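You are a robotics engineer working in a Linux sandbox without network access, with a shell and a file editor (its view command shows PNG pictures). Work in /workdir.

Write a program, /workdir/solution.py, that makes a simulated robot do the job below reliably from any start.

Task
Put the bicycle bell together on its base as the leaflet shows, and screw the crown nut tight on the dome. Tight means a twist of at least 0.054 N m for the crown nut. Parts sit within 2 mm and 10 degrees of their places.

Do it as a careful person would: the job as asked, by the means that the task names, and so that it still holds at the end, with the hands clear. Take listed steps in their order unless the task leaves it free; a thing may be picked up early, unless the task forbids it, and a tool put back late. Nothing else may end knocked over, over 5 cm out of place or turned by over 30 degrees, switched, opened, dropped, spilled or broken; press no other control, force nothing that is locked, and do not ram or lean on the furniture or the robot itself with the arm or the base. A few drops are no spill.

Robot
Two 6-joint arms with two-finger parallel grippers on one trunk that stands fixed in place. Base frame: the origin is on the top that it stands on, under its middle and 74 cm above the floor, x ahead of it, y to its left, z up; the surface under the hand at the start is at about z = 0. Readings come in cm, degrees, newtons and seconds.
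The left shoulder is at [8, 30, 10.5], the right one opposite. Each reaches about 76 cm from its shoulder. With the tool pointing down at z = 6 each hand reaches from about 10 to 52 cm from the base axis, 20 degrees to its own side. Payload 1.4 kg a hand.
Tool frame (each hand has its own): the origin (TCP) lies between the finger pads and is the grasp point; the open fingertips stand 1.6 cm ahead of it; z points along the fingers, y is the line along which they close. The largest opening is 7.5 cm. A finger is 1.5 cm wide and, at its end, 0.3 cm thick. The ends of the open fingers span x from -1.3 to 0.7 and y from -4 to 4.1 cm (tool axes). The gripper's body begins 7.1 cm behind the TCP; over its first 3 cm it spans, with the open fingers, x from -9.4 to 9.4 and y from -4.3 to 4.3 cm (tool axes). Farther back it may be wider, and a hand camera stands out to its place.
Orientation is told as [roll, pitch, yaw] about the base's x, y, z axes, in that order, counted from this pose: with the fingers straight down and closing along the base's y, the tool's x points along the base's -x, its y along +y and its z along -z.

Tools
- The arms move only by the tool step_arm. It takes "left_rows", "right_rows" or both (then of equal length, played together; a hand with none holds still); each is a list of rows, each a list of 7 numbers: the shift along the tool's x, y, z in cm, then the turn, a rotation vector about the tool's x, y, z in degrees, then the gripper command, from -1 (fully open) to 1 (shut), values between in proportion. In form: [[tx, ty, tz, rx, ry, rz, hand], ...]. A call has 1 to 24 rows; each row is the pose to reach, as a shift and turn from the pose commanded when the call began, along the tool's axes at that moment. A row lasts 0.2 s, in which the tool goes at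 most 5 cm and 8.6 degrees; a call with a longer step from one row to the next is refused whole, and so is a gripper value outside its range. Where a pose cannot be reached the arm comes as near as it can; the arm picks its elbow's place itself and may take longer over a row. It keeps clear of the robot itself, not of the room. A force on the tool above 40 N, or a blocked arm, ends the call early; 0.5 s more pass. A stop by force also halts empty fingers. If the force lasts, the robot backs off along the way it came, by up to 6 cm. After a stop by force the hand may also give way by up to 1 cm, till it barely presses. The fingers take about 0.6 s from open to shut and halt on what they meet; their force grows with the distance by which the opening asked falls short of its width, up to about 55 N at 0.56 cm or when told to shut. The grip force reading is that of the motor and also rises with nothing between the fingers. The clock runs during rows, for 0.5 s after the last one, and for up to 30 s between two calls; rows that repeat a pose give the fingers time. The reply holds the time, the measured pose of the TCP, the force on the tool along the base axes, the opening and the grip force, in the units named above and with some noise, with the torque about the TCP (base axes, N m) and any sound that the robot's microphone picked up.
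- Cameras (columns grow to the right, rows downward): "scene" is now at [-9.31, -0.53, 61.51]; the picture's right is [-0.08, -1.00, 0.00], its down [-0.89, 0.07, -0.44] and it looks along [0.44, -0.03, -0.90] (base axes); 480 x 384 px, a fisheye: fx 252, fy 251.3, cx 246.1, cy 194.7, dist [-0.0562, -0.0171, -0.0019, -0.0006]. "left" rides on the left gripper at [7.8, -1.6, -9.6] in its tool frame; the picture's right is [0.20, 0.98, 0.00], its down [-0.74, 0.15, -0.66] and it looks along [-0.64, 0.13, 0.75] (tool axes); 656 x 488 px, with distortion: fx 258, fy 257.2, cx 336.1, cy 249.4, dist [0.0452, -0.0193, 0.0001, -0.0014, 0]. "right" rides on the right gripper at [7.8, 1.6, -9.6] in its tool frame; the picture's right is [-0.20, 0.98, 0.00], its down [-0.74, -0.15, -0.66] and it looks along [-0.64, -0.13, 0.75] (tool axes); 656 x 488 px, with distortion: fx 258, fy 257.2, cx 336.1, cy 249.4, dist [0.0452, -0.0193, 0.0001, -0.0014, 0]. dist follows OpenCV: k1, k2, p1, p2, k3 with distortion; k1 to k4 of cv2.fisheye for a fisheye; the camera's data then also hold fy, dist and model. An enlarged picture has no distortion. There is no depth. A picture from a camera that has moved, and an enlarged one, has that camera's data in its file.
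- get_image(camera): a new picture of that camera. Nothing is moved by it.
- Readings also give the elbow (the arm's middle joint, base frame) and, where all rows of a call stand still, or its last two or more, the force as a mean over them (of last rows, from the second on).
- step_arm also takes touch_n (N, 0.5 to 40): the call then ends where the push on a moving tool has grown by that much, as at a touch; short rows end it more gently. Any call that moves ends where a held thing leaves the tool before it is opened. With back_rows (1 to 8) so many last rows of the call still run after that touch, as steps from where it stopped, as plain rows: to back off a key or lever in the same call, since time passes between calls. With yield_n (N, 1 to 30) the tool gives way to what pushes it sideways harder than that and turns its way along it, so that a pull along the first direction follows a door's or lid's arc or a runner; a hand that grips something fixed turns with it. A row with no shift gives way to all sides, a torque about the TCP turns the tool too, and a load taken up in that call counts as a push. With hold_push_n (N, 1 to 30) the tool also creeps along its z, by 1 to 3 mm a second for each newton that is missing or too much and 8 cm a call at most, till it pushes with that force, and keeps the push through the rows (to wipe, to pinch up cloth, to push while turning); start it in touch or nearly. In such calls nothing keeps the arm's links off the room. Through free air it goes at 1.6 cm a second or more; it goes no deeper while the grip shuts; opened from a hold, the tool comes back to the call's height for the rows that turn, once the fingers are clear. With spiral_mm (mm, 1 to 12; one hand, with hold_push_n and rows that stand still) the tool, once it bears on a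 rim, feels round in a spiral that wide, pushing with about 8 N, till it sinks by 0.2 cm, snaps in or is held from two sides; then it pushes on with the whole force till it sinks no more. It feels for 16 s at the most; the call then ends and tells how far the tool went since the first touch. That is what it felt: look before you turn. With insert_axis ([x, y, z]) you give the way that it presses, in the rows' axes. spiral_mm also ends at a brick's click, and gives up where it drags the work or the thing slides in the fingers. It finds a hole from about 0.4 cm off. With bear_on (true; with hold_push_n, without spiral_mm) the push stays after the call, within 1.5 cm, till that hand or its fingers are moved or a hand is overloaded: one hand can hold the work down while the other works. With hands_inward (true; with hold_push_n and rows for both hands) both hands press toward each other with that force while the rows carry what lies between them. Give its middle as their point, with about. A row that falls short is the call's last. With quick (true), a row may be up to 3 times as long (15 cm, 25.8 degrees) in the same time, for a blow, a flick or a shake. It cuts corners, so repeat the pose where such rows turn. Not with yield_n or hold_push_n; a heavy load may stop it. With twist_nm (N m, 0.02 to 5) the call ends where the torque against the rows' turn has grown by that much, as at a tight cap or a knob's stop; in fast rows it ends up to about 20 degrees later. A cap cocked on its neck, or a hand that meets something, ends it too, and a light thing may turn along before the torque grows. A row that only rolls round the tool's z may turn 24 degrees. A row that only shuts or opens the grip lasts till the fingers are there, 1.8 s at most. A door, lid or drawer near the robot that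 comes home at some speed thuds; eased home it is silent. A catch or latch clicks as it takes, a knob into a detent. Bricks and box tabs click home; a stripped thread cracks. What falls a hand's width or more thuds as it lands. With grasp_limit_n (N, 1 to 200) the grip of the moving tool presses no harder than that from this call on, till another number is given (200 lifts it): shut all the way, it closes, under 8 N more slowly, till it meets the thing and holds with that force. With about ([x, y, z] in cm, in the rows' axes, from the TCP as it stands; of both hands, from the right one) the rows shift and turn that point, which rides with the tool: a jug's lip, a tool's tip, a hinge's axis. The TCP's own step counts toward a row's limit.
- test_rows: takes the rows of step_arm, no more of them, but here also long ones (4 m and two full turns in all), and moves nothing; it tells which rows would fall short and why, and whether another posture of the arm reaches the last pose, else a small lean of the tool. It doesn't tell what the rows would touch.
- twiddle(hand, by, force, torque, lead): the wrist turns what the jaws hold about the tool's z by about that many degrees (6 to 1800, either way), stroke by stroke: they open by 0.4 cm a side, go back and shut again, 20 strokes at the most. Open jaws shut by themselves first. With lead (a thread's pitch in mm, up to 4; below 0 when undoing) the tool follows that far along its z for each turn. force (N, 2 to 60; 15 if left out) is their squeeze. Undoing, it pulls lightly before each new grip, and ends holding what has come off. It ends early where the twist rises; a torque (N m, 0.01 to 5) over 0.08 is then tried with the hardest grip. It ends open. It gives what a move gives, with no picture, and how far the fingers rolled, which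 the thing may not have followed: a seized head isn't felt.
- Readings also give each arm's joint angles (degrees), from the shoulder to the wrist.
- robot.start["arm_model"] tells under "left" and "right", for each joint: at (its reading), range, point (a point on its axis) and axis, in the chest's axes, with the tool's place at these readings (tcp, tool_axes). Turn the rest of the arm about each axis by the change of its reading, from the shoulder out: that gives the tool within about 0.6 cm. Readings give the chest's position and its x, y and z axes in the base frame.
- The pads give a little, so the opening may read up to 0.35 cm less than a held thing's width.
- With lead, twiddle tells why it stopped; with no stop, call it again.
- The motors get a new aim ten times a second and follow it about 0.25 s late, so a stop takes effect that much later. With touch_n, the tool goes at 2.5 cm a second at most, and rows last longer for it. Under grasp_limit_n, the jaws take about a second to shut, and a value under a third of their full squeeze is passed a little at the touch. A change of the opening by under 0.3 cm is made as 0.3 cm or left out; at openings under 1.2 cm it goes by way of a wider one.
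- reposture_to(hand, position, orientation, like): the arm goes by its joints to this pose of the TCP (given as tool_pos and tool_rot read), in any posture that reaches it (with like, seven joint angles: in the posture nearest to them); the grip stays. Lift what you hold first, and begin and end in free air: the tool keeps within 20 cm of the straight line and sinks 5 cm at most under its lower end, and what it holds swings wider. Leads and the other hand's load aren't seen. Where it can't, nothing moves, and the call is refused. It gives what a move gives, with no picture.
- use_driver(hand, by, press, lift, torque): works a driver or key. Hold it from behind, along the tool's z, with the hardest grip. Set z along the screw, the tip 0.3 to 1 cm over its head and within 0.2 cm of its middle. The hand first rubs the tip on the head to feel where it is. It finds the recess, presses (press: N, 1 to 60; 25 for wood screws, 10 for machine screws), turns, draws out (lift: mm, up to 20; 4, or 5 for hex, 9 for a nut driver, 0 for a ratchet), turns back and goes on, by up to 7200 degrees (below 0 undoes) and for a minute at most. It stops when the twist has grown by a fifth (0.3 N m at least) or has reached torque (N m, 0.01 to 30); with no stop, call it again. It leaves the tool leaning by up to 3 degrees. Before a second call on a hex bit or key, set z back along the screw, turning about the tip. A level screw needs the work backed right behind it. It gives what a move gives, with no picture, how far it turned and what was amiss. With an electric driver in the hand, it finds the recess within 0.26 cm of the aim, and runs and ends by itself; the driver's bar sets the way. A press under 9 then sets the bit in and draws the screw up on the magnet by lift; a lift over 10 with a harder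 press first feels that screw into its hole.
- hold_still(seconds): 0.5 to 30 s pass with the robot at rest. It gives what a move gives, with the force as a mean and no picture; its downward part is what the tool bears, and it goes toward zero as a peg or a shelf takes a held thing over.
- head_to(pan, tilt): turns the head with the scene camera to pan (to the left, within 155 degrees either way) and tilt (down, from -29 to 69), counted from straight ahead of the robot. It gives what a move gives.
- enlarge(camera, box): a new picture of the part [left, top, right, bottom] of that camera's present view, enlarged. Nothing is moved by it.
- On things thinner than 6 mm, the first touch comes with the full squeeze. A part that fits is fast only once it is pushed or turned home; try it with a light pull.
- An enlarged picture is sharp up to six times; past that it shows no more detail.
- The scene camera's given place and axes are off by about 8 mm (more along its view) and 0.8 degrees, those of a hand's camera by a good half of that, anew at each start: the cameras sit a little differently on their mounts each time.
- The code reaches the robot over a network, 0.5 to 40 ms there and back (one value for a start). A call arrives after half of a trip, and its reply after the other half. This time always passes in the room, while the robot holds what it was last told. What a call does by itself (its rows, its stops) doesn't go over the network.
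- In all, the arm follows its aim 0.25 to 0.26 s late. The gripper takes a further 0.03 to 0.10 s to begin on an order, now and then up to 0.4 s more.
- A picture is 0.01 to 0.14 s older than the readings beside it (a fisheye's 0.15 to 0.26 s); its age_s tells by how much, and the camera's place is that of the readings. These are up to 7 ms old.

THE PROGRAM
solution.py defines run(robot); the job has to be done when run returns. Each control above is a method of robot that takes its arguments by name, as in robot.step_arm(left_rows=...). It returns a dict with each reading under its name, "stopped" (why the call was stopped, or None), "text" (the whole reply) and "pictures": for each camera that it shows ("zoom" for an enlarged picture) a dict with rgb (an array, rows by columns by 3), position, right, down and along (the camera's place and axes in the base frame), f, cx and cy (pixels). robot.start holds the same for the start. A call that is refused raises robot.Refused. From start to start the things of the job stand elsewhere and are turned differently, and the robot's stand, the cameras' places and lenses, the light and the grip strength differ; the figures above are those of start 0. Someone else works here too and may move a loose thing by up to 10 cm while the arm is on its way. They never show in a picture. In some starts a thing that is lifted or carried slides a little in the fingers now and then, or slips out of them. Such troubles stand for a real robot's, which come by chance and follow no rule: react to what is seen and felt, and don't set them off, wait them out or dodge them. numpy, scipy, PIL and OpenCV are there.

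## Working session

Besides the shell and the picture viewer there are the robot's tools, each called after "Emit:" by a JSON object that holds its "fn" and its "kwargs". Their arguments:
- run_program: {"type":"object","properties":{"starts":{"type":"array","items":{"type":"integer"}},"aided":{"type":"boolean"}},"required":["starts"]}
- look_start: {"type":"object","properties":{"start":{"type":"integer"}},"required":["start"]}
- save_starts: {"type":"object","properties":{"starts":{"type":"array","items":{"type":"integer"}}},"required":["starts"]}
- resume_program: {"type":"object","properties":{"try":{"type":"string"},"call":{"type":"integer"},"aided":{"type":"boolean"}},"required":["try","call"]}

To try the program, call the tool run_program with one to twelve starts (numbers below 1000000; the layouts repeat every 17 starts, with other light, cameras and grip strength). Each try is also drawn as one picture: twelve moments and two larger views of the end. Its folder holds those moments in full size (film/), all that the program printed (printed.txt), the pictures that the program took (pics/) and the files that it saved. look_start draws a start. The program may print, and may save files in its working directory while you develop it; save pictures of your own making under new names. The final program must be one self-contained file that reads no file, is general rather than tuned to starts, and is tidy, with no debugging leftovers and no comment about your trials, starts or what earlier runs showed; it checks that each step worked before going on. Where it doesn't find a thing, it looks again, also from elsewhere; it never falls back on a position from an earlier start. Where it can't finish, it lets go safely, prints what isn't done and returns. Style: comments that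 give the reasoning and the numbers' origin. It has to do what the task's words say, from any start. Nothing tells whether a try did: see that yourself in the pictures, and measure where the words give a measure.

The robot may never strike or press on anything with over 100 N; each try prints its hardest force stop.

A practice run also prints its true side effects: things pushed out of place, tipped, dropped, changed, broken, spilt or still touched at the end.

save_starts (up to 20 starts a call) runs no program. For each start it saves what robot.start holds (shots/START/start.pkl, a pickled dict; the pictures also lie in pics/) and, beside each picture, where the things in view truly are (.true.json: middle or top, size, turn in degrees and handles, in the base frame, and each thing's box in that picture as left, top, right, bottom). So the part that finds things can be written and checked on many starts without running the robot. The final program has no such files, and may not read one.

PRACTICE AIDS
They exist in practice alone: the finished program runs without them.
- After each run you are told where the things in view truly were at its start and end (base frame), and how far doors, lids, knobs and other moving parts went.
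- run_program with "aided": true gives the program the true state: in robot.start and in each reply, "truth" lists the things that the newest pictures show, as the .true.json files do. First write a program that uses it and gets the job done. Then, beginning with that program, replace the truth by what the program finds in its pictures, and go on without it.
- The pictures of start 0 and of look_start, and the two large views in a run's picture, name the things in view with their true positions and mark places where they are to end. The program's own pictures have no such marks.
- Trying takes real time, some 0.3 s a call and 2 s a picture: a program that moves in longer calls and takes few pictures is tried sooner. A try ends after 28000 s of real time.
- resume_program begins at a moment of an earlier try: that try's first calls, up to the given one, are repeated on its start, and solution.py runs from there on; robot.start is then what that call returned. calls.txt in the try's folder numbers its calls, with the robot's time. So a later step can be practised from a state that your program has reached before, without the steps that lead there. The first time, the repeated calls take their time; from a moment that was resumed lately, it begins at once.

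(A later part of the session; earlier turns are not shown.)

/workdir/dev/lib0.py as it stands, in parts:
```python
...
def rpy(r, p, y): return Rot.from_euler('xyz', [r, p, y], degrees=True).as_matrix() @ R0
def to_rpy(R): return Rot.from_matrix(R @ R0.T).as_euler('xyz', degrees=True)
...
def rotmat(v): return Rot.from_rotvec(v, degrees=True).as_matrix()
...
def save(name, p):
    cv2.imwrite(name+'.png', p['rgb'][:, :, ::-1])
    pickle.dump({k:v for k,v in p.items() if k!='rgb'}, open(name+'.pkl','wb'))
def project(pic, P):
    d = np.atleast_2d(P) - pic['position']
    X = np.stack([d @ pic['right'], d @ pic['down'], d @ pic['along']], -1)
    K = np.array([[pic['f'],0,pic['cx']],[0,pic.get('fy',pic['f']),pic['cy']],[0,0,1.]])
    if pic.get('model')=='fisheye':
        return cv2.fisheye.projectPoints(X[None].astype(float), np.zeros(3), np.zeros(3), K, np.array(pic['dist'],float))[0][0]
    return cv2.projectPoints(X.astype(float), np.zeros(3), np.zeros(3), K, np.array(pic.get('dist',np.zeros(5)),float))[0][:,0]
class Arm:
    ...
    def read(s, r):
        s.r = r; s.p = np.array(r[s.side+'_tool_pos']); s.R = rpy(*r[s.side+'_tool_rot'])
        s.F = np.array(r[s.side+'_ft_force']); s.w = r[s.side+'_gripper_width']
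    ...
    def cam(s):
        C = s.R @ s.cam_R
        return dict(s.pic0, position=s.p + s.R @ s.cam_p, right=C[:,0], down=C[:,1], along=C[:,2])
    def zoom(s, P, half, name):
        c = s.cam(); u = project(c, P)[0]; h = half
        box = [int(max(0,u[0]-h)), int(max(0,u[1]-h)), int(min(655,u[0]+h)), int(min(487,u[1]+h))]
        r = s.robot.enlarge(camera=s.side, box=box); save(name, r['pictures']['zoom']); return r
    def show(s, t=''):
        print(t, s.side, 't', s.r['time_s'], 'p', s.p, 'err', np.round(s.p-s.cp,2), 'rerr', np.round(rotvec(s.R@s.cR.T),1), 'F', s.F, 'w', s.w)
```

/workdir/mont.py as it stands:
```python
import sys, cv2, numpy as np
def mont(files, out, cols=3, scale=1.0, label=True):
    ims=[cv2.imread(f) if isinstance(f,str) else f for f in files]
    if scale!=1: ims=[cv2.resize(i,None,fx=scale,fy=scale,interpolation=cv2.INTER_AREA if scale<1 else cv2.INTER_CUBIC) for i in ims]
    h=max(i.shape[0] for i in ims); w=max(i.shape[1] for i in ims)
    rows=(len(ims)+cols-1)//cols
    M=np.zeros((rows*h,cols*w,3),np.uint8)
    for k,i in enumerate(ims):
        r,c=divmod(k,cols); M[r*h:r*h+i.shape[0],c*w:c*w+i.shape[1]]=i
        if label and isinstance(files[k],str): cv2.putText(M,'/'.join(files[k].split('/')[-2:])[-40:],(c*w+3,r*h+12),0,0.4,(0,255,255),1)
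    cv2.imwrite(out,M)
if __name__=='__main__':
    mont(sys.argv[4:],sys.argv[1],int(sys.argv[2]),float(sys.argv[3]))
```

View /workdir/pics/m.png

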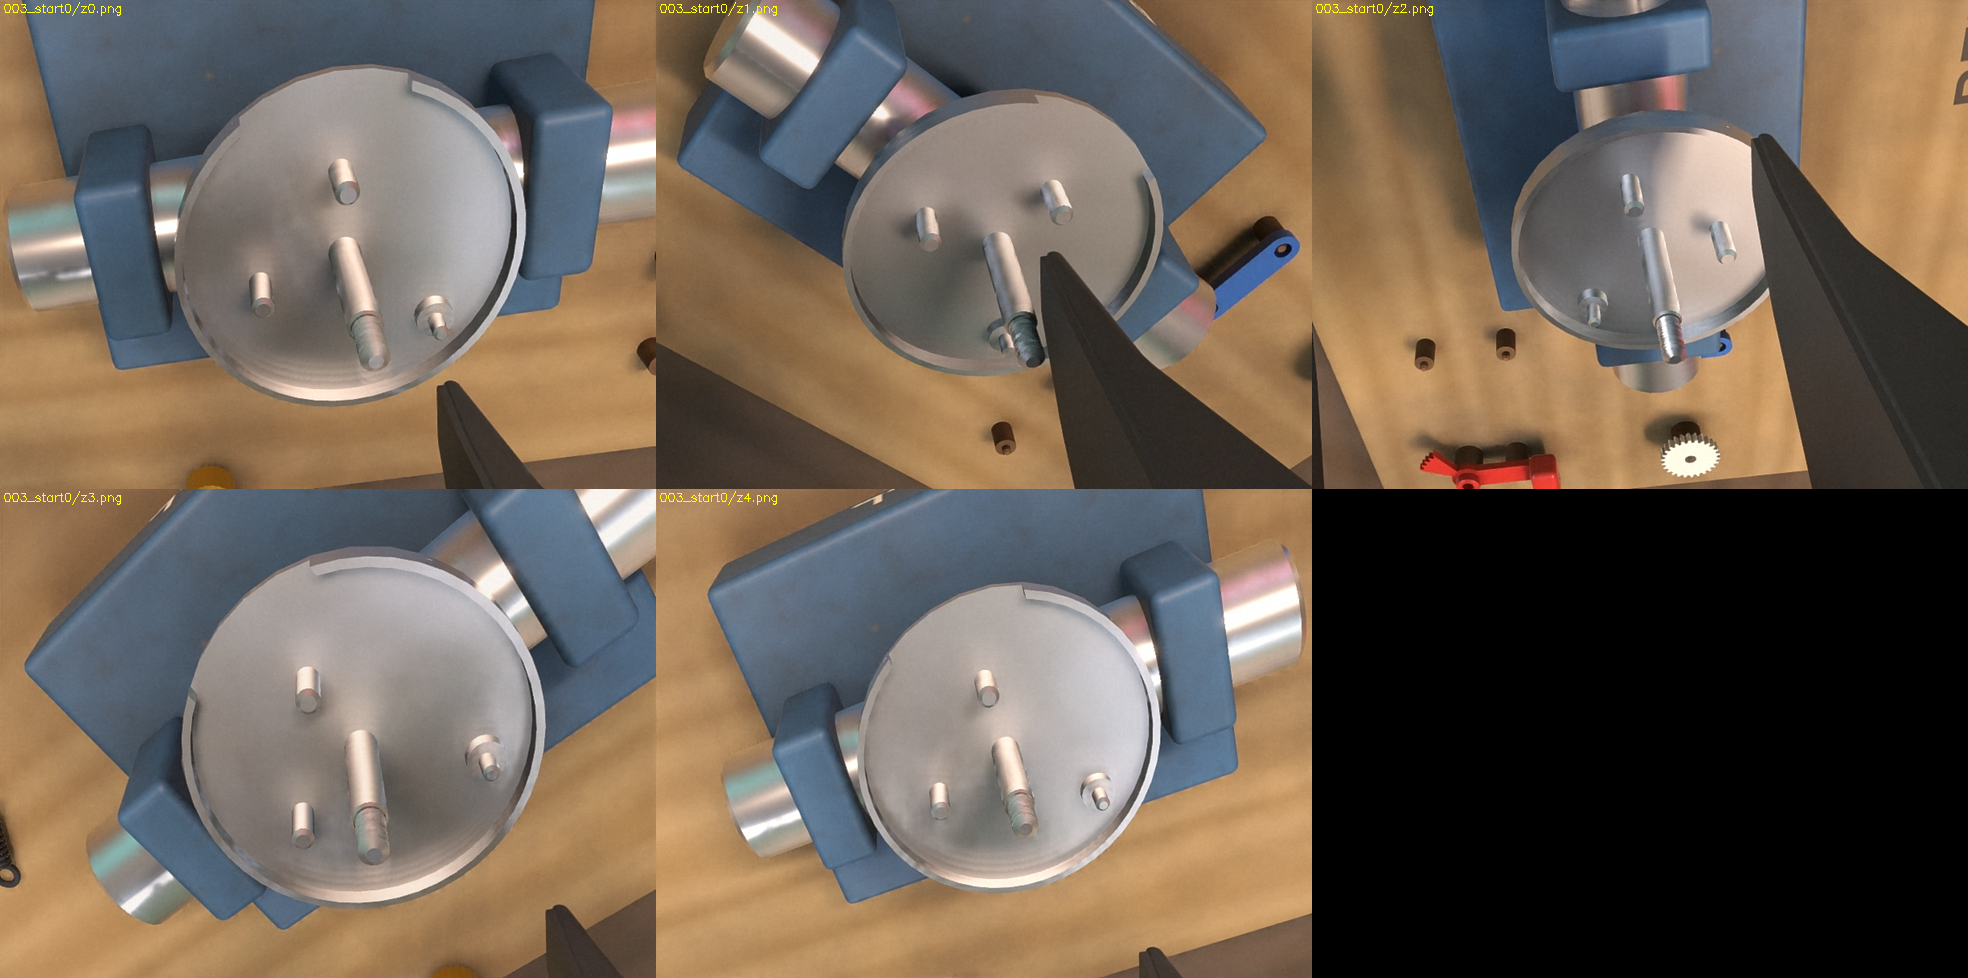

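View /workdir/pics/m2.png

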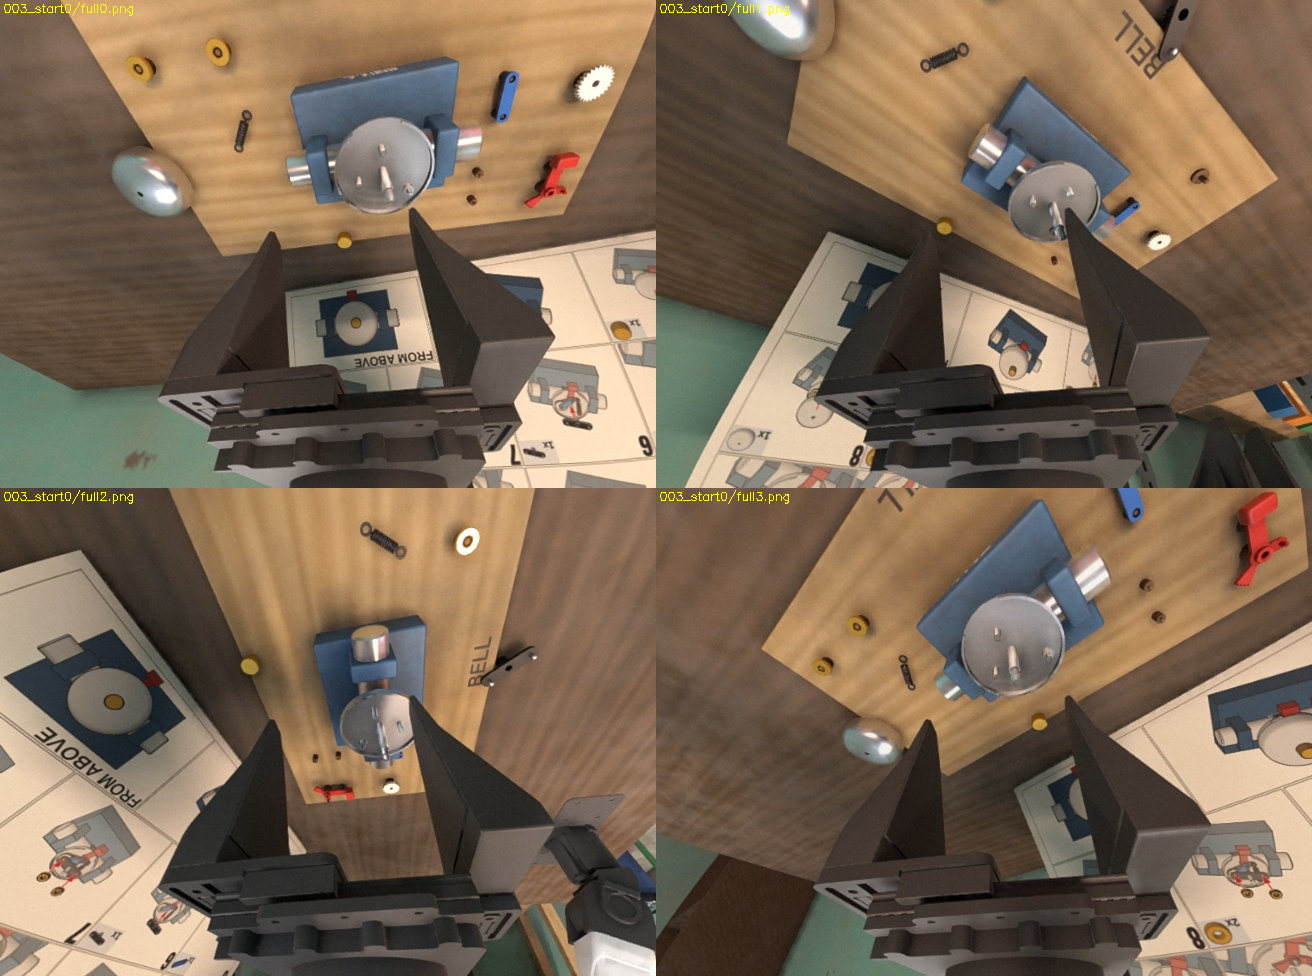

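```bash
cd /workdir; cat > dev/kin.py <<'EOF'
class Kin:
    def __init__(s, start, side):
        m = start['arm_model'][side]; s.idx=[0,1,3,4,5,6]
        s.at = np.array(m['at'])[s.idx]; s.lim=np.array(m['range'])[s.idx]
        s.pt = np.array(m['point'])[s.idx]+np.array(start['chest position']); s.ax=np.array(m['axis'])[s.idx]
        s.ax/=np.linalg.norm(s.ax,axis=1)[:,None]
        s.tcp=np.array(m['tcp'])+np.array(start['chest position']); s.R=Rot.from_matrix(np.array(m['tool_axes']).T).as_matrix()
    def fk(s,q,jac=False):
        R=np.eye(3); t=np.zeros(3); A=[];P=[]
        for a,p,d in zip(s.ax,s.pt,np.radians(q-s.at)):
            A.append(R@a);P.append(R@p+t)
            Q=cv2.Rodrigues(a*d)[0]; t=t+R@(p-Q@p); R=R@Q
        p=R@s.tcp+t; Rt=R@s.R
        if not jac: return p,Rt
        A=np.array(A);P=np.array(P)
        return p,Rt,np.vstack([np.cross(A,p-P).T,A.T])
    def ik(s,p,R,q0=None):
        q=(s.at if q0 is None else q0).copy()
        for i in range(40):
            pp,RR,J=s.fk(q,True)
            e=np.r_[p-pp,cv2.Rodrigues(R@RR.T)[0].ravel()]
            if np.abs(e[:3]).max()<1e-3 and np.abs(e[3:]).max()<1e-4: return q
            d=np.linalg.solve(J.T@J+1e-6*np.eye(6),J.T@e); d*=min(1,0.4/np.abs(d).max())
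            q+=np.degrees(d)
        return None
    def margin(s,p,R):
        q=s.ik(np.array(p,float),R)
        if q is None: return -99
        return np.minimum(q-s.lim[:,0],s.lim[:,1]-q).min()
EOF
python3 - <<'EOF'
exec(open('dev/lib0.py').read()); exec(open('dev/kin.py').read())
st=pickle.load(open('shots/0/start.pkl','rb'))
K={s:Kin(st,s) for s in ('left','right')}
p,R=K['right'].fk(np.array([36.4, 32.9, 59.2, 87.7, 89.3, 47.7])); print(p,to_rpy(R))
for B in [(34,-2),(34,-12),(34,8),(24,-12),(24,3),(29,-7)]:
  for s in K:
    out=[]
    for yaw in (-120,-90,-60,-30,0,30,60,90,120):
        z=-1
        for zz in np.arange(2,22,0.5):
            if K[s].margin([*B,zz],rpy(0,0,yaw))>0: z=zz
        out.append(z)
    print(B,s,[float(o) for o in out])
EOF
```

```text
[34.64940265 -4.5620385  13.76809395] [  0.61521521   0.38799679 -11.30159621]
(34, -2) left [11.0, 9.5, 8.5, 8.5, 10.0, 11.5, 13.5, -1.0, -1.0]
(34, -2) right [-1.0, -1.0, 15.0, 13.5, 12.5, 11.5, 11.5, 12.5, 13.5]
(34, -12) left [-1.0, -1.0, -1.0, -1.0, -1.0, 2.0, 6.0, -1.0, -1.0]
(34, -12) right [-1.0, 17.5, 17.0, 16.0, 15.5, 15.5, 15.5, 16.0, 17.0]
(34, 8) left [16.0, 15.0, 14.5, 14.0, 14.5, 15.5, 16.5, -1.0, -1.0]
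(34, 8) right [-1.0, -1.0, 10.0, 7.0, 4.0, -1.0, -1.0, 2.0, 5.5]
(24, -12) left [6.5, 4.0, 3.5, 5.0, 7.5, 10.0, -1.0, -1.0, -1.0]
(24, -12) right [-1.0, -1.0, 17.5, 18.0, 17.5, 17.5, 17.5, 17.5, 18.0]
(24, 3) left [16.5, 16.0, 15.5, 16.0, 16.5, 17.0, 17.5, -1.0, -1.0]
(24, 3) right [-1.0, -1.0, 16.5, 15.5, 14.0, 13.5, 13.0, 13.0, 14.0]
(29, -7) left [9.5, 8.0, 7.0, 7.5, 9.5, 11.5, 13.0, -1.0, -1.0]
(29, -7) right [-1.0, -1.0, 17.5, 17.0, 16.0, 16.0, 16.0, 16.0, 17.0]
```

```bash
cd /workdir; cat > dev/e2.py <<'EOF'
def run(robot):
    A = Arm(robot,'right'); L = Arm(robot,'left')
    KR=Kin(robot.start,'right'); KL=Kin(robot.start,'left')
    def go(arm,p,R,**k):
        m=(KR if arm is A else KL).margin(p,R)
        if m<0: print('unreachable',p,to_rpy(R),m); return False
        arm.go(p,R,hold=1,**k); arm.show(); return True
    def full(arm,n): save(n, robot.get_image(camera=arm.side)['pictures'][arm.side])
    # leaflet with the left hand: look forward
    go(L,[36,14,17],rpy(0,-30,0)); full(L,'leaf_full')
    k=0
    for z,x in ((20,61),(13,57.5)):
        for y in (22,12.5,3,-7):
            L.zoom(np.array([x,y,z]),55,f'leaf{k}'); k+=1
    go(L,[39,20,12],rpy(0,0,0))
    P={'lever':(38.7,11.5,2.2),'gear':(32,11.5,1.8),'link':(32,6.5,1.9)}
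    k=0
    for p,R in (([39,12,6],rpy(0,0,0)),([42,14,6],rpy(0,0,0)),([36,12,6],rpy(0,0,-90)),([36,18,5],rpy(0,-25,-90)),([36,12,6],rpy(0,0,-45)),([36,14,6],rpy(0,0,45)),([29,12,6],rpy(0,-20,0))):
        if not go(L,p,R): continue
        full(L,f'Lfull{k}')
        for n,q in P.items():
            u=project(L.cam(),np.array(q))[0]
            if 0<u[0]<656 and 0<u[1]<400: L.zoom(np.array(q),55 if n=='lever' else 42,f'L{n}{k}')
        k+=1
    go(L,[30,28,12],rpy(0,0,0))
    P={'spring':(31.4,-11.3,1.2),'ring':(26.8,-10.5,1.9),'rotor':(22.1,-1.4,1.0),'dome':(34.1,-20.1,1.7),'nut':(42.3,-5.4,1.4)}
    k=0
    for p,R,ns in (([34,-20,7],rpy(0,0,0),['dome','spring','ring']),([32,-14,6],rpy(0,0,0),['dome','spring','ring']),([30,-16,5],rpy(0,0,70),['spring','ring']),([22,-13,5],rpy(0,-20,0),['ring','spring','dome']),([22,-3,5],rpy(0,0,0),['rotor']),([17,-6,4],rpy(0,-20,35),['rotor']),([20,-5,4],rpy(0,0,90),['rotor']),([19,-8,4],rpy(0,0,-40),['ring'])):
        if not go(A,p,R): continue
        full(A,f'Rfull{k}')
        for n in ns:
            q=P[n]
            u=project(A.cam(),np.array(q))[0]
            if 0<u[0]<656 and 0<u[1]<400: A.zoom(np.array(q),70 if n=='dome' else 55 if n=='rotor' else 42,f'R{n}{k}')
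        k+=1
EOF
cat dev/lib0.py dev/kin.py dev/e2.py > solution.py
```

```text
(no output)
```

Emit:
{"fn": "run_program", "kwargs": {"starts": [0]}}

```text
start 0: the program ran to its end; ended at 41 s after 75 calls; force stops 0; side effects: none; picture: runs/004_start0/film.png
truly, at the start (base frame, cm): thumb lever middle [38.7, 11.5, 2.2], turned -90.0 degrees; rotor arm middle [22.1, -1.4, 1.0], turned -146.0 degrees; bell dome middle [34.1, -20.1, 1.7], turned -92.0 degrees; crown nut middle [42.3, -5.4, 1.4], turned 138.0 degrees; bell leaflet middle [57.9, 7.7, 13.3], turned -85.0 degrees; bell base middle [33.0, -2.0, 5.7], turned -90.0 degrees; bell board middle [33.0, -2.0, 1.0], turned -90.0 degrees
truly, at the end (base frame, cm): thumb lever middle [38.7, 11.5, 2.2], turned -90.0 degrees; lever spring middle [31.4, -11.3, 1.2], turned -36.0 degrees; double gear middle [32.0, 11.5, 1.8], turned -90.0 degrees; keeper link middle [32.0, 6.5, 1.9], turned 0.0 degrees; rotor arm middle [22.1, -1.4, 1.0], turned -146.0 degrees; striker ring middle [26.8, -10.5, 1.9], turned -90.0 degrees; striker ring middle [26.8, -15.5, 1.9], turned -90.0 degrees; bell dome middle [34.1, -20.1, 1.7], turned -92.0 degrees; bell base middle [33.0, -2.0, 5.7], turned -90.0 degrees; bell board middle [33.0, -2.0, 1.0], turned -90.0 degrees; bell leaflet middle [57.9, 7.7, 13.3], turned -85.0 degrees
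 left t 1.9 p [35.86 13.99 16.92] err [-0.14 -0.01 -0.08] rerr [ 0.1  0.2 -0.3] F [-0.3 -0.2  0.4] w 7.5
 left t 3.9 p [38.95 20.03 12.08] err [-0.05  0.03  0.08] rerr [-0.1 -0.2  0.4] F [ 0.3  0.5 -0.1] w 7.5
 left t 5.5 p [38.99 11.85  5.96] err [-0.01 -0.15 -0.04] rerr [-0.3 -0.1  0.1] F [-0.3  0.2  0.7] w 7.5
 left t 6.8 p [42.   13.9   5.99] err [ 0.   -0.1  -0.01] rerr [-0.3 -0.3  0.4] F [-0.6  0.7 -0.4] w 7.5
 left t 10.0 p [35.96 11.97  5.97] err [-0.04 -0.03 -0.03] rerr [-0.1  0.1  0.2] F [-0.4  0.4 -0.7] w 7.5
 left t 11.8 p [36.01 18.1   4.94] err [ 0.01  0.1  -0.06] rerr [ 0.2 -0.2  0.4] F [ 1.6 -0.3 -0.1] w 7.5
 left t 14.1 p [36.01 11.96  6.14] err [ 0.01 -0.04  0.14] rerr [-0.1 -0.1  0.1] F [-0.4  0.2 -0.1] w 7.5
 left t 17.4 p [36.02 13.88  6.04] err [ 0.02 -0.12  0.04] rerr [ 0.1  0.1 -0.2] F [-0.7  0.4 -0.7] w 7.5
 left t 19.7 p [28.93 11.95  6.03] err [-0.07 -0.05  0.03] rerr [-0.   0.1  0.4] F [ 0.  -0.9  0.4] w 7.5
 left t 21.9 p [29.88 28.13 11.94] err [-0.12  0.13 -0.06] rerr [ 0.1 -0.1  0.1] F [-1.4 -0.5 -1.2] w 7.5
 right t 23.6 p [ 33.83 -19.82   6.99] err [-0.17  0.18 -0.01] rerr [0.1 0.2 0.1] F [ 0.9  0.1 -0.5] w 7.5
 right t 25.1 p [ 31.93 -13.9    6.  ] err [-0.07  0.1   0.  ] rerr [0.2 0.2 0.1] F [-0.2 -0.1  0. ] w 7.5
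 right t 27.8 p [ 29.95 -16.07   4.97] err [-0.05 -0.07 -0.03] rerr [-0.3  0.2 -0.3] F [1.1 0.5 1. ] w 7.5
 right t 30.7 p [ 22.04 -12.89   5.06] err [0.04 0.11 0.06] rerr [0.4 0.1 0.3] F [ 1.1  0.7 -0.4] w 7.5
 right t 32.4 p [22.  -3.   5.1] err [0.  0.  0.1] rerr [ 0.2 -0.4  0. ] F [-0.3 -1.2  0. ] w 7.5
 right t 34.5 p [17.02 -5.97  3.89] err [ 0.02  0.03 -0.11] rerr [-0.3  0.4 -0.1] F [-0.4  0.2 -0.4] w 7.5
 right t 36.9 p [20.1  -4.94  3.98] err [ 0.1   0.06 -0.02] rerr [ 0.2 -0.4 -0.3] F [0.6 0.5 0. ] w 7.5
 right t 41.1 p [19.08 -7.97  3.98] err [ 0.08  0.03 -0.02] rerr [-0.2  0.1  0.4] F [0.8 0.9 1.1] w 7.5
```

```bash
cd /workdir; ls runs/004_start0/*.png | xargs -n1 basename | tr '\n' ' '; python3 mont.py pics/m.png 3 1 runs/004_start0/leaf[1-6].png; python3 mont.py pics/m2.png 3 1 runs/004_start0/Llever*.png
```

```text
Lfull0.png Lfull1.png Lfull2.png Lfull3.png Lfull4.png Lfull5.png Lfull6.png Lgear0.png Lgear2.png Lgear3.png Lgear4.png Lgear5.png Lgear6.png Llever0.png Llever1.png Llever2.png Llever3.png Llever4.png Llever5.png Llever6.png Llink0.png Llink2.png Llink3.png Llink4.png Llink5.png Llink6.png Rdome0.png Rdome1.png Rdome3.png Rfull0.png Rfull1.png Rfull2.png Rfull3.png Rfull4.png Rfull5.png Rfull6.png Rfull7.png Rring1.png Rring2.png Rring3.png Rring7.png Rrotor4.png Rrotor5.png Rrotor6.png Rspring0.png Rspring1.png Rspring2.png Rspring3.png film.png leaf0.png leaf1.png leaf2.png leaf3.png leaf4.png leaf5.png leaf6.png leaf7.png leaf_full.png 
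```

View /workdir/pics/m.png

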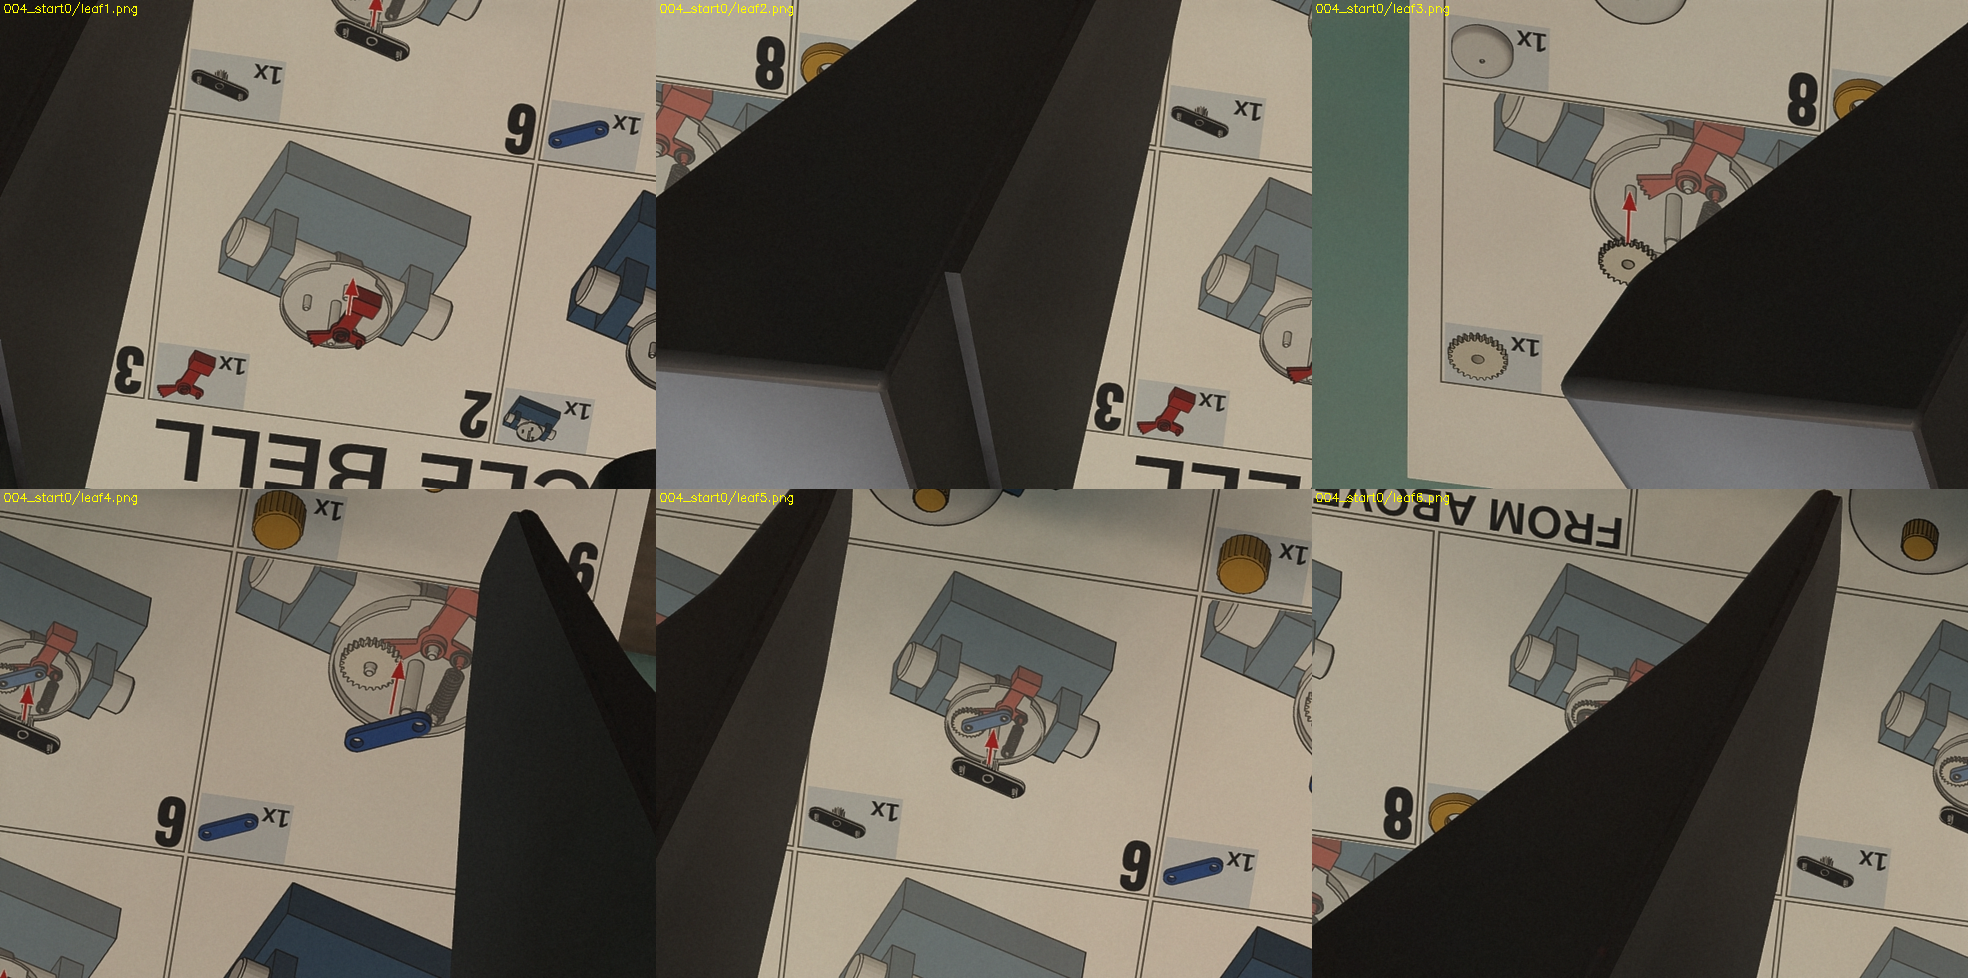

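View /workdir/pics/m2.png

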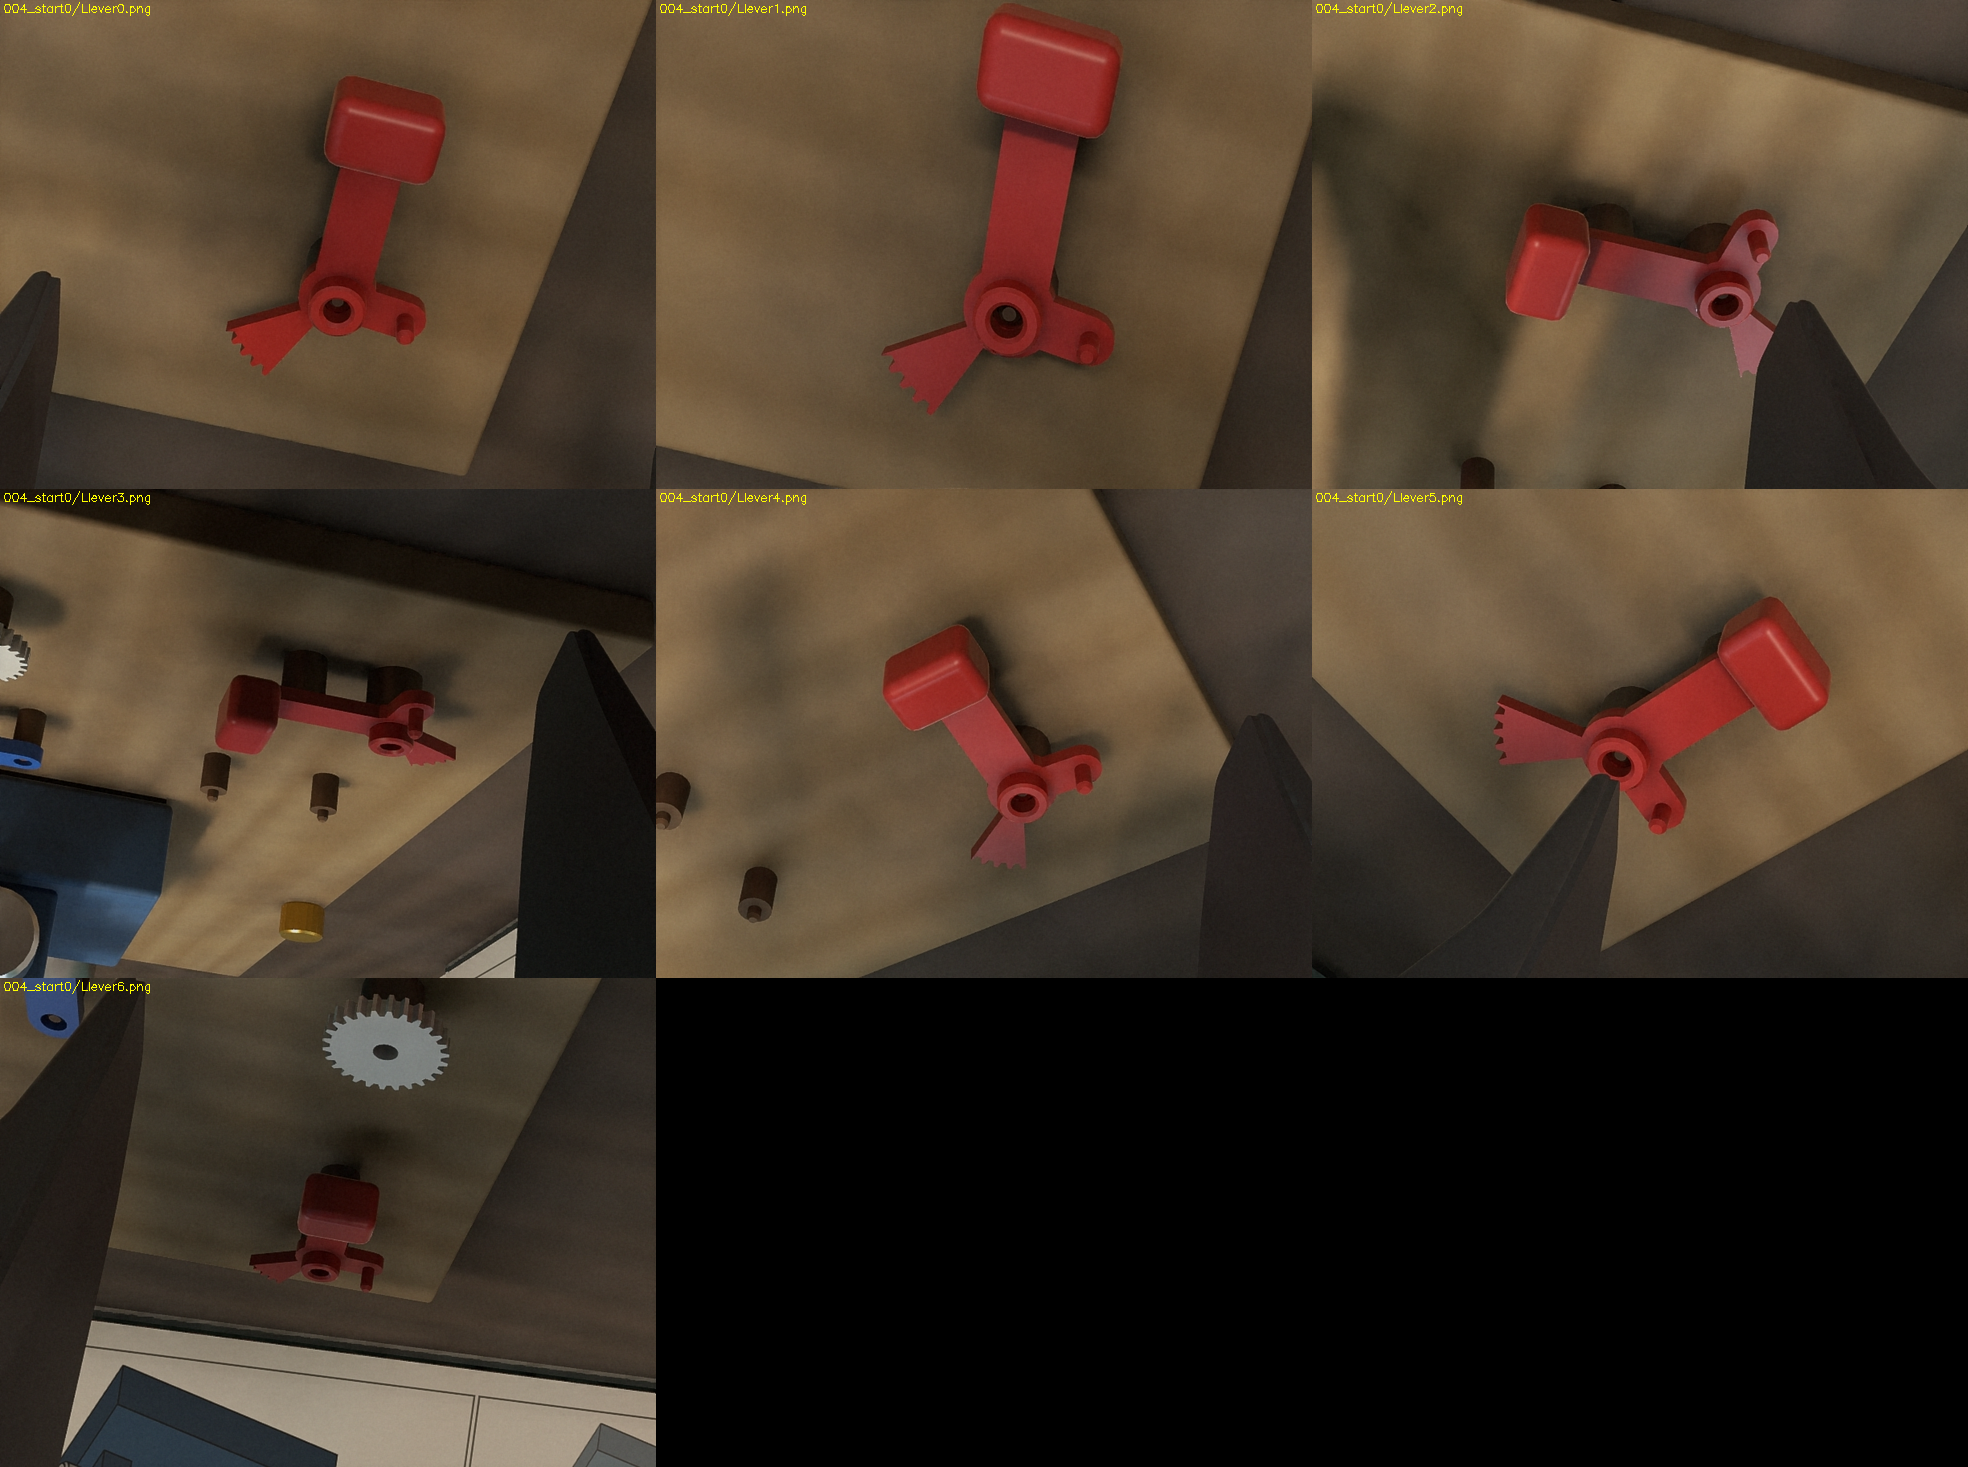

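```bash
cd /workdir; python3 - <<'EOF'
import cv2
from mont import mont
d='runs/004_start0/'
def c(n,h=170):
    i=cv2.imread(d+n+'.png'); return i
mont([c(n) for n in ['Lgear0','Lgear3','Llink0','Llink3','Rring1','Rring3','Rspring1','Rspring2','Rspring3','Rrotor4','Rrotor5','Rrotor6','Rdome0','Rdome1','Rdome3']],'pics/m.png',4,0.75)
EOF
```

```text
(no output)
```

View /workdir/pics/m.png

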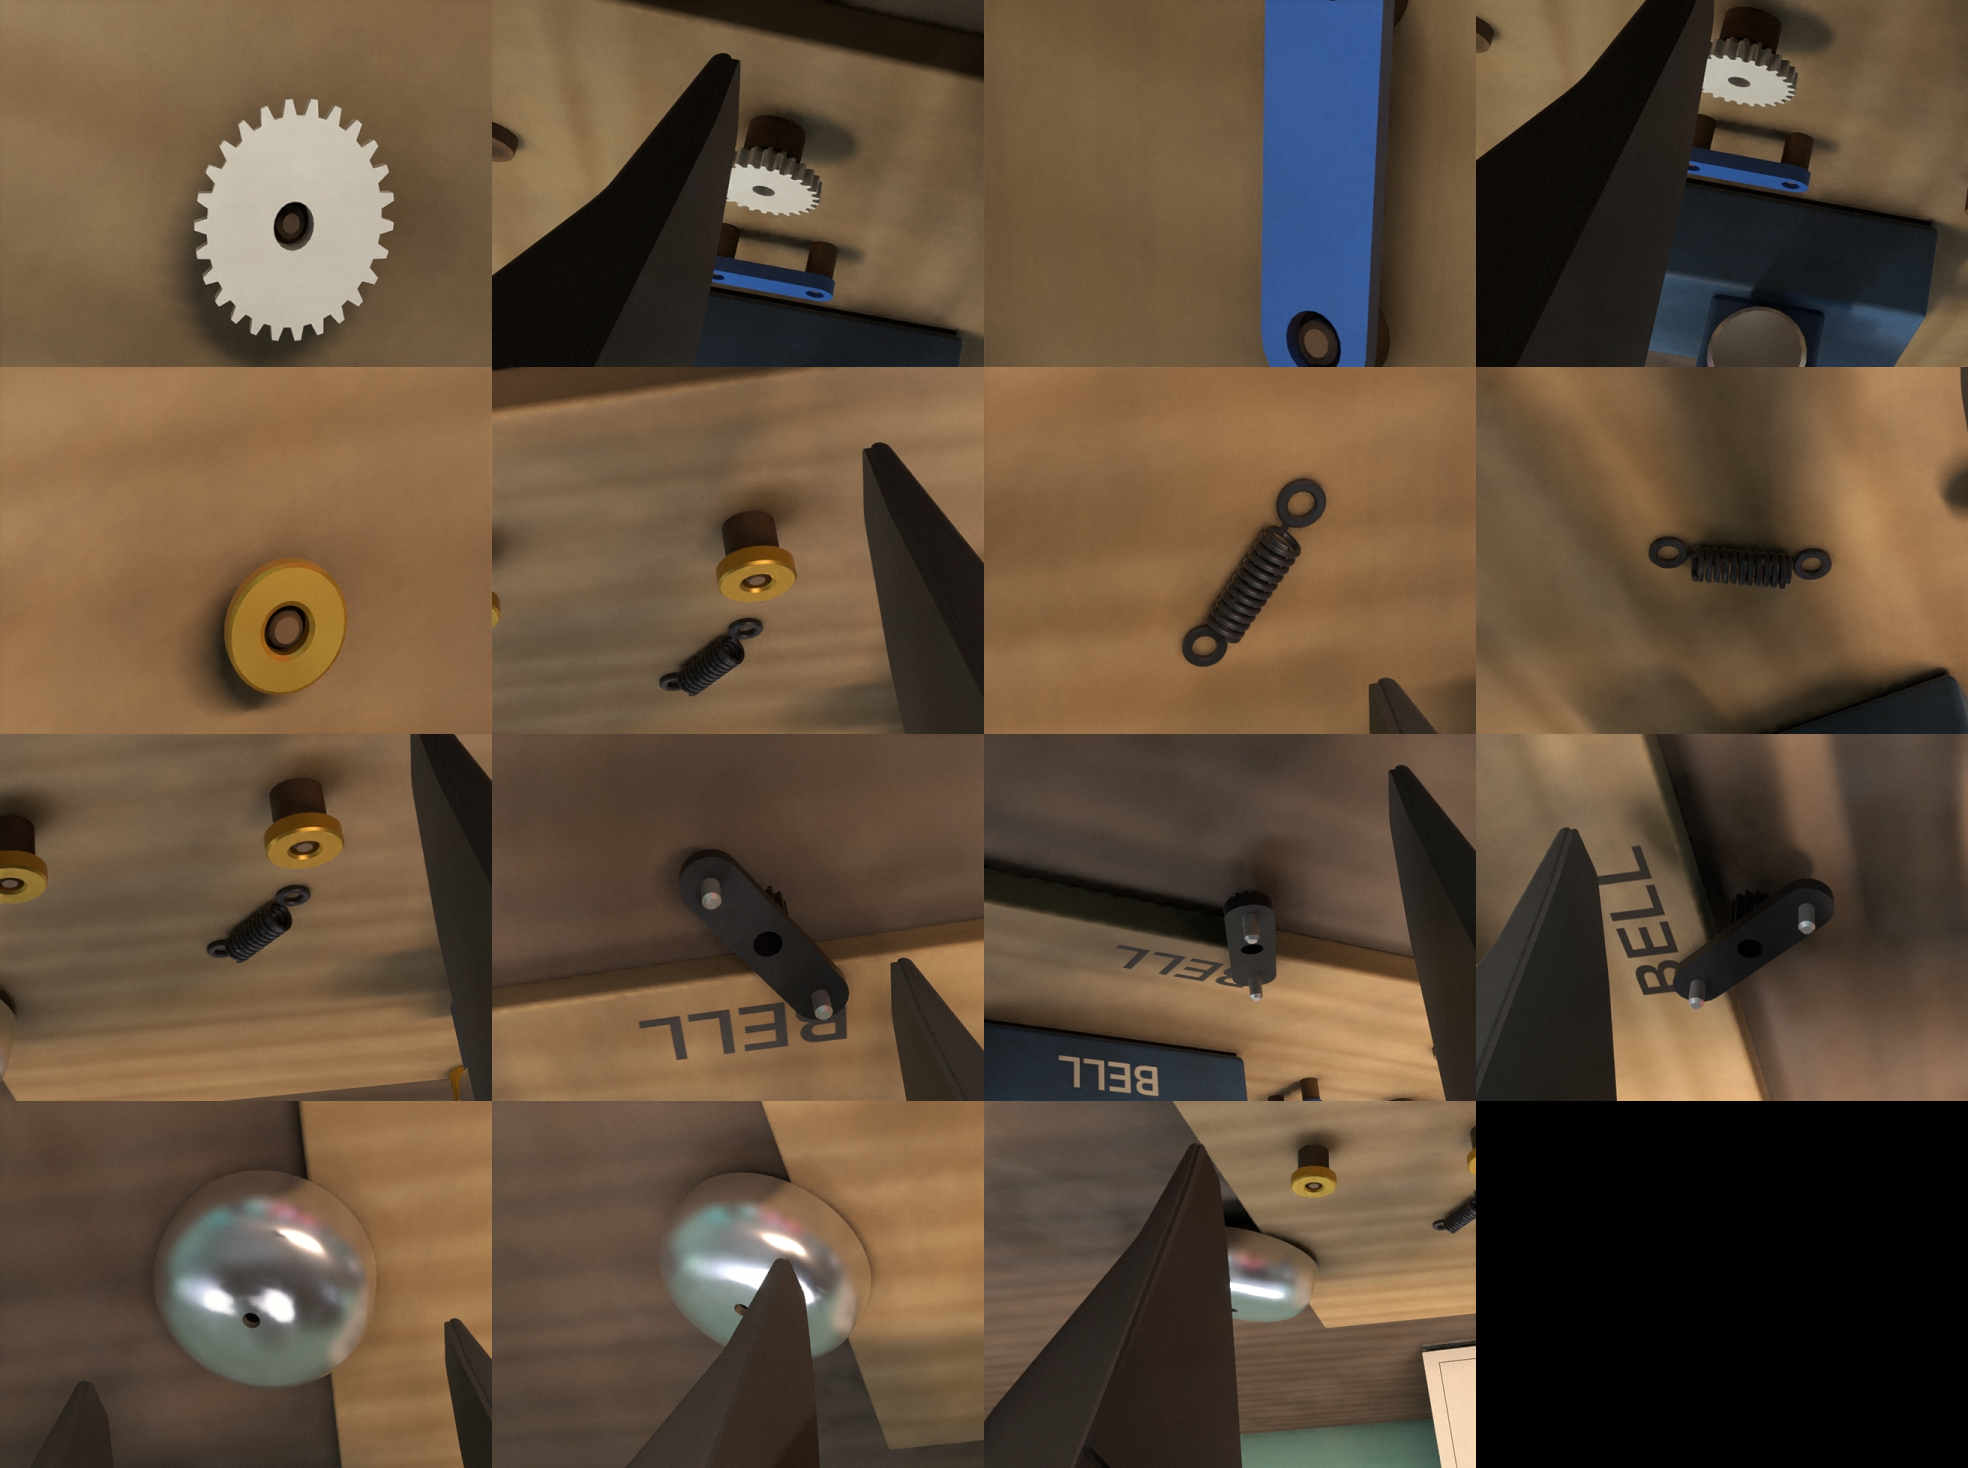

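```bash
cd /workdir; cat > dev/tools.py <<'EOF'
import numpy as np, cv2, pickle, json
def load(n):
    if n.endswith('.png'): n=n[:-4]
    import os
    if os.path.exists(n+'.pkl'): p=pickle.load(open(n+'.pkl','rb'))
    else: p={k:(np.array(v) if isinstance(v,list) else v) for k,v in json.load(open(n+'.json')).items()}
    p['rgb']=cv2.imread(n+'.png')[:,:,::-1].copy(); return p
def ray(p,uv):
    K=np.array([[p['f'],0,p['cx']],[0,p.get('fy',p['f']),p['cy']],[0,0,1.]]); uv=np.array(uv,float).reshape(-1,1,2)
    if p.get('model')=='fisheye': x=cv2.fisheye.undistortPoints(uv,K,np.array(p['dist'],float))[:,0]
    else: x=cv2.undistortPoints(uv,K,np.array(p.get('dist',np.zeros(5)),float))[:,0]
    d=x[:,:1]*p['right']+x[:,1:]*p['down']+p['along']; return d/np.linalg.norm(d,axis=1)[:,None]
def onz(p,uv,z):
    d=ray(p,uv); return p['position']+d*((z-p['position'][2])/d[:,2:])
def tri(obs):
    A=np.zeros((3,3));b=np.zeros(3)
    for p,uv in obs:
        d=ray(p,uv)[0];M=np.eye(3)-np.outer(d,d);A+=M;b+=M@p['position']
    return np.linalg.solve(A,b)
EOF
python3 - <<'EOF'
exec(open('dev/tools.py').read()); exec(open('dev/lib0.py').read())
np.set_printoptions(precision=2,suppress=True)
Z=[load(f'runs/003_start0/z{i}') for i in range(5)]
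print({k:v for k,v in Z[0].items() if k!='rgb'})
off=[(0,0),(656,0),(1312,0),(0,488),(656,488)]
pts={'post':[(373,356),(1033,354),(1673,355),(374,853),(1025,827)],
'lever':[(347,191),(1061,213),(1726,255),(308,703),(989,697)],
'gear':[(263,305),(931,240),(1634,208),(303,839),(940,811)],
'spring':[(440,333),None,(1594,321),(491,774),(1103,804)],
'foot':[(344,250),(996,244),(1650,237),(361,743),(1005,748)],
'gapA':[(410,74),(1151,169),None,(309,562),(1022,589)],
'gapB':[(238,115),(1037,96),None,(190,686),(888,655)]}
from scipy.optimize import least_squares
names=list(pts)
obs=[(i,j,np.array(u)-off[i]) for j,n in enumerate(names) for i,u in enumerate(pts[n]) if u]
X0=np.array([tri([(Z[i],u) for i,jj,u in obs if jj==j]) for j in range(len(names))]); print(X0)
def cam(i,x):
    R=rotmat(x[3:]); p=dict(Z[i]); p['position']=p['position']+x[:3]
    for k in('right','down','along'): p[k]=R@p[k]
    return p
def res(x):
    X=x[30:].reshape(-1,3); C=[cam(i,x[6*i:6*i+6]) for i in range(5)]
    return np.concatenate([project(C[i],X[j])[0]-u for i,j,u in obs]+[x[:30]*np.tile([2,2,2,.5,.5,.5],5),(X[0,:2]-X[4,:2])*100,[(X[1,2]-X[2,2])*100,(X[5,2]-X[6,2])*100]])
s=least_squares(res,np.r_[np.zeros(30),X0.ravel()]); X=s.x[30:].reshape(-1,3); print(X[4]); 
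for n,x in zip(names,X-X[4]): print(n,x)
print(s.x[:30].reshape(5,6), np.abs(s.fun).max())
S=load('runs/002_start0/pics/012_zoom'); 
k=1/1.4
for n,u,z in [('post',(1011,232),10.4),('blockFL',(856,567),.9),('blockFR',(1199,547),.9),('nut',(1117,166),1.9)]:
    print(n,onz(S,[((u[0]-672)*k,u[1]*k)],z))
EOF
```

```text
{'position': array([27.16, -3.01, 20.32]), 'right': array([0.2 , 0.98, 0.  ]), 'down': array([ 0.73, -0.15,  0.66]), 'along': array([ 0.65, -0.13, -0.75]), 'f': 910.3, 'cx': 181.3, 'cy': 528.9, 'age_s': 0.047}
[[33.15 -1.9  10.8 ]
 [32.   -1.84  8.62]
 [33.4  -3.13  8.6 ]
 [34.43 -0.65  8.57]
 [33.17 -1.85  7.82]
 [31.03 -0.82  7.94]
 [31.13 -3.01  7.86]]
[33.21 -2.13  7.82]
post [ 0.   -0.    2.94]
lever [-1.17  0.03  0.8 ]
gear [ 0.22 -1.28  0.81]
spring [1.24 1.21 0.66]
foot [0. 0. 0.]
gapA [-2.24  0.99  0.16]
gapB [-2.17 -1.18  0.16]
[[ 0.02 -0.09  0.03 -1.14  0.08 -0.18]
 [ 0.43  0.02  0.26 -1.18  0.96 -0.5 ]
 [ 0.22  0.09  0.1  -0.42 -0.21 -0.69]
 [-0.4  -0.01 -0.13 -1.46 -0.61 -0.15]
 [-0.27 -0.01 -0.26 -1.02 -0.41 -0.45]] 1.4123477245951221
post [[34.04 -0.98 10.4 ]]
blockFL [[30.28  4.06  0.9 ]]
blockFR [[30.19 -5.78  0.9 ]]
nut [[43.57 -4.45  1.9 ]]
```

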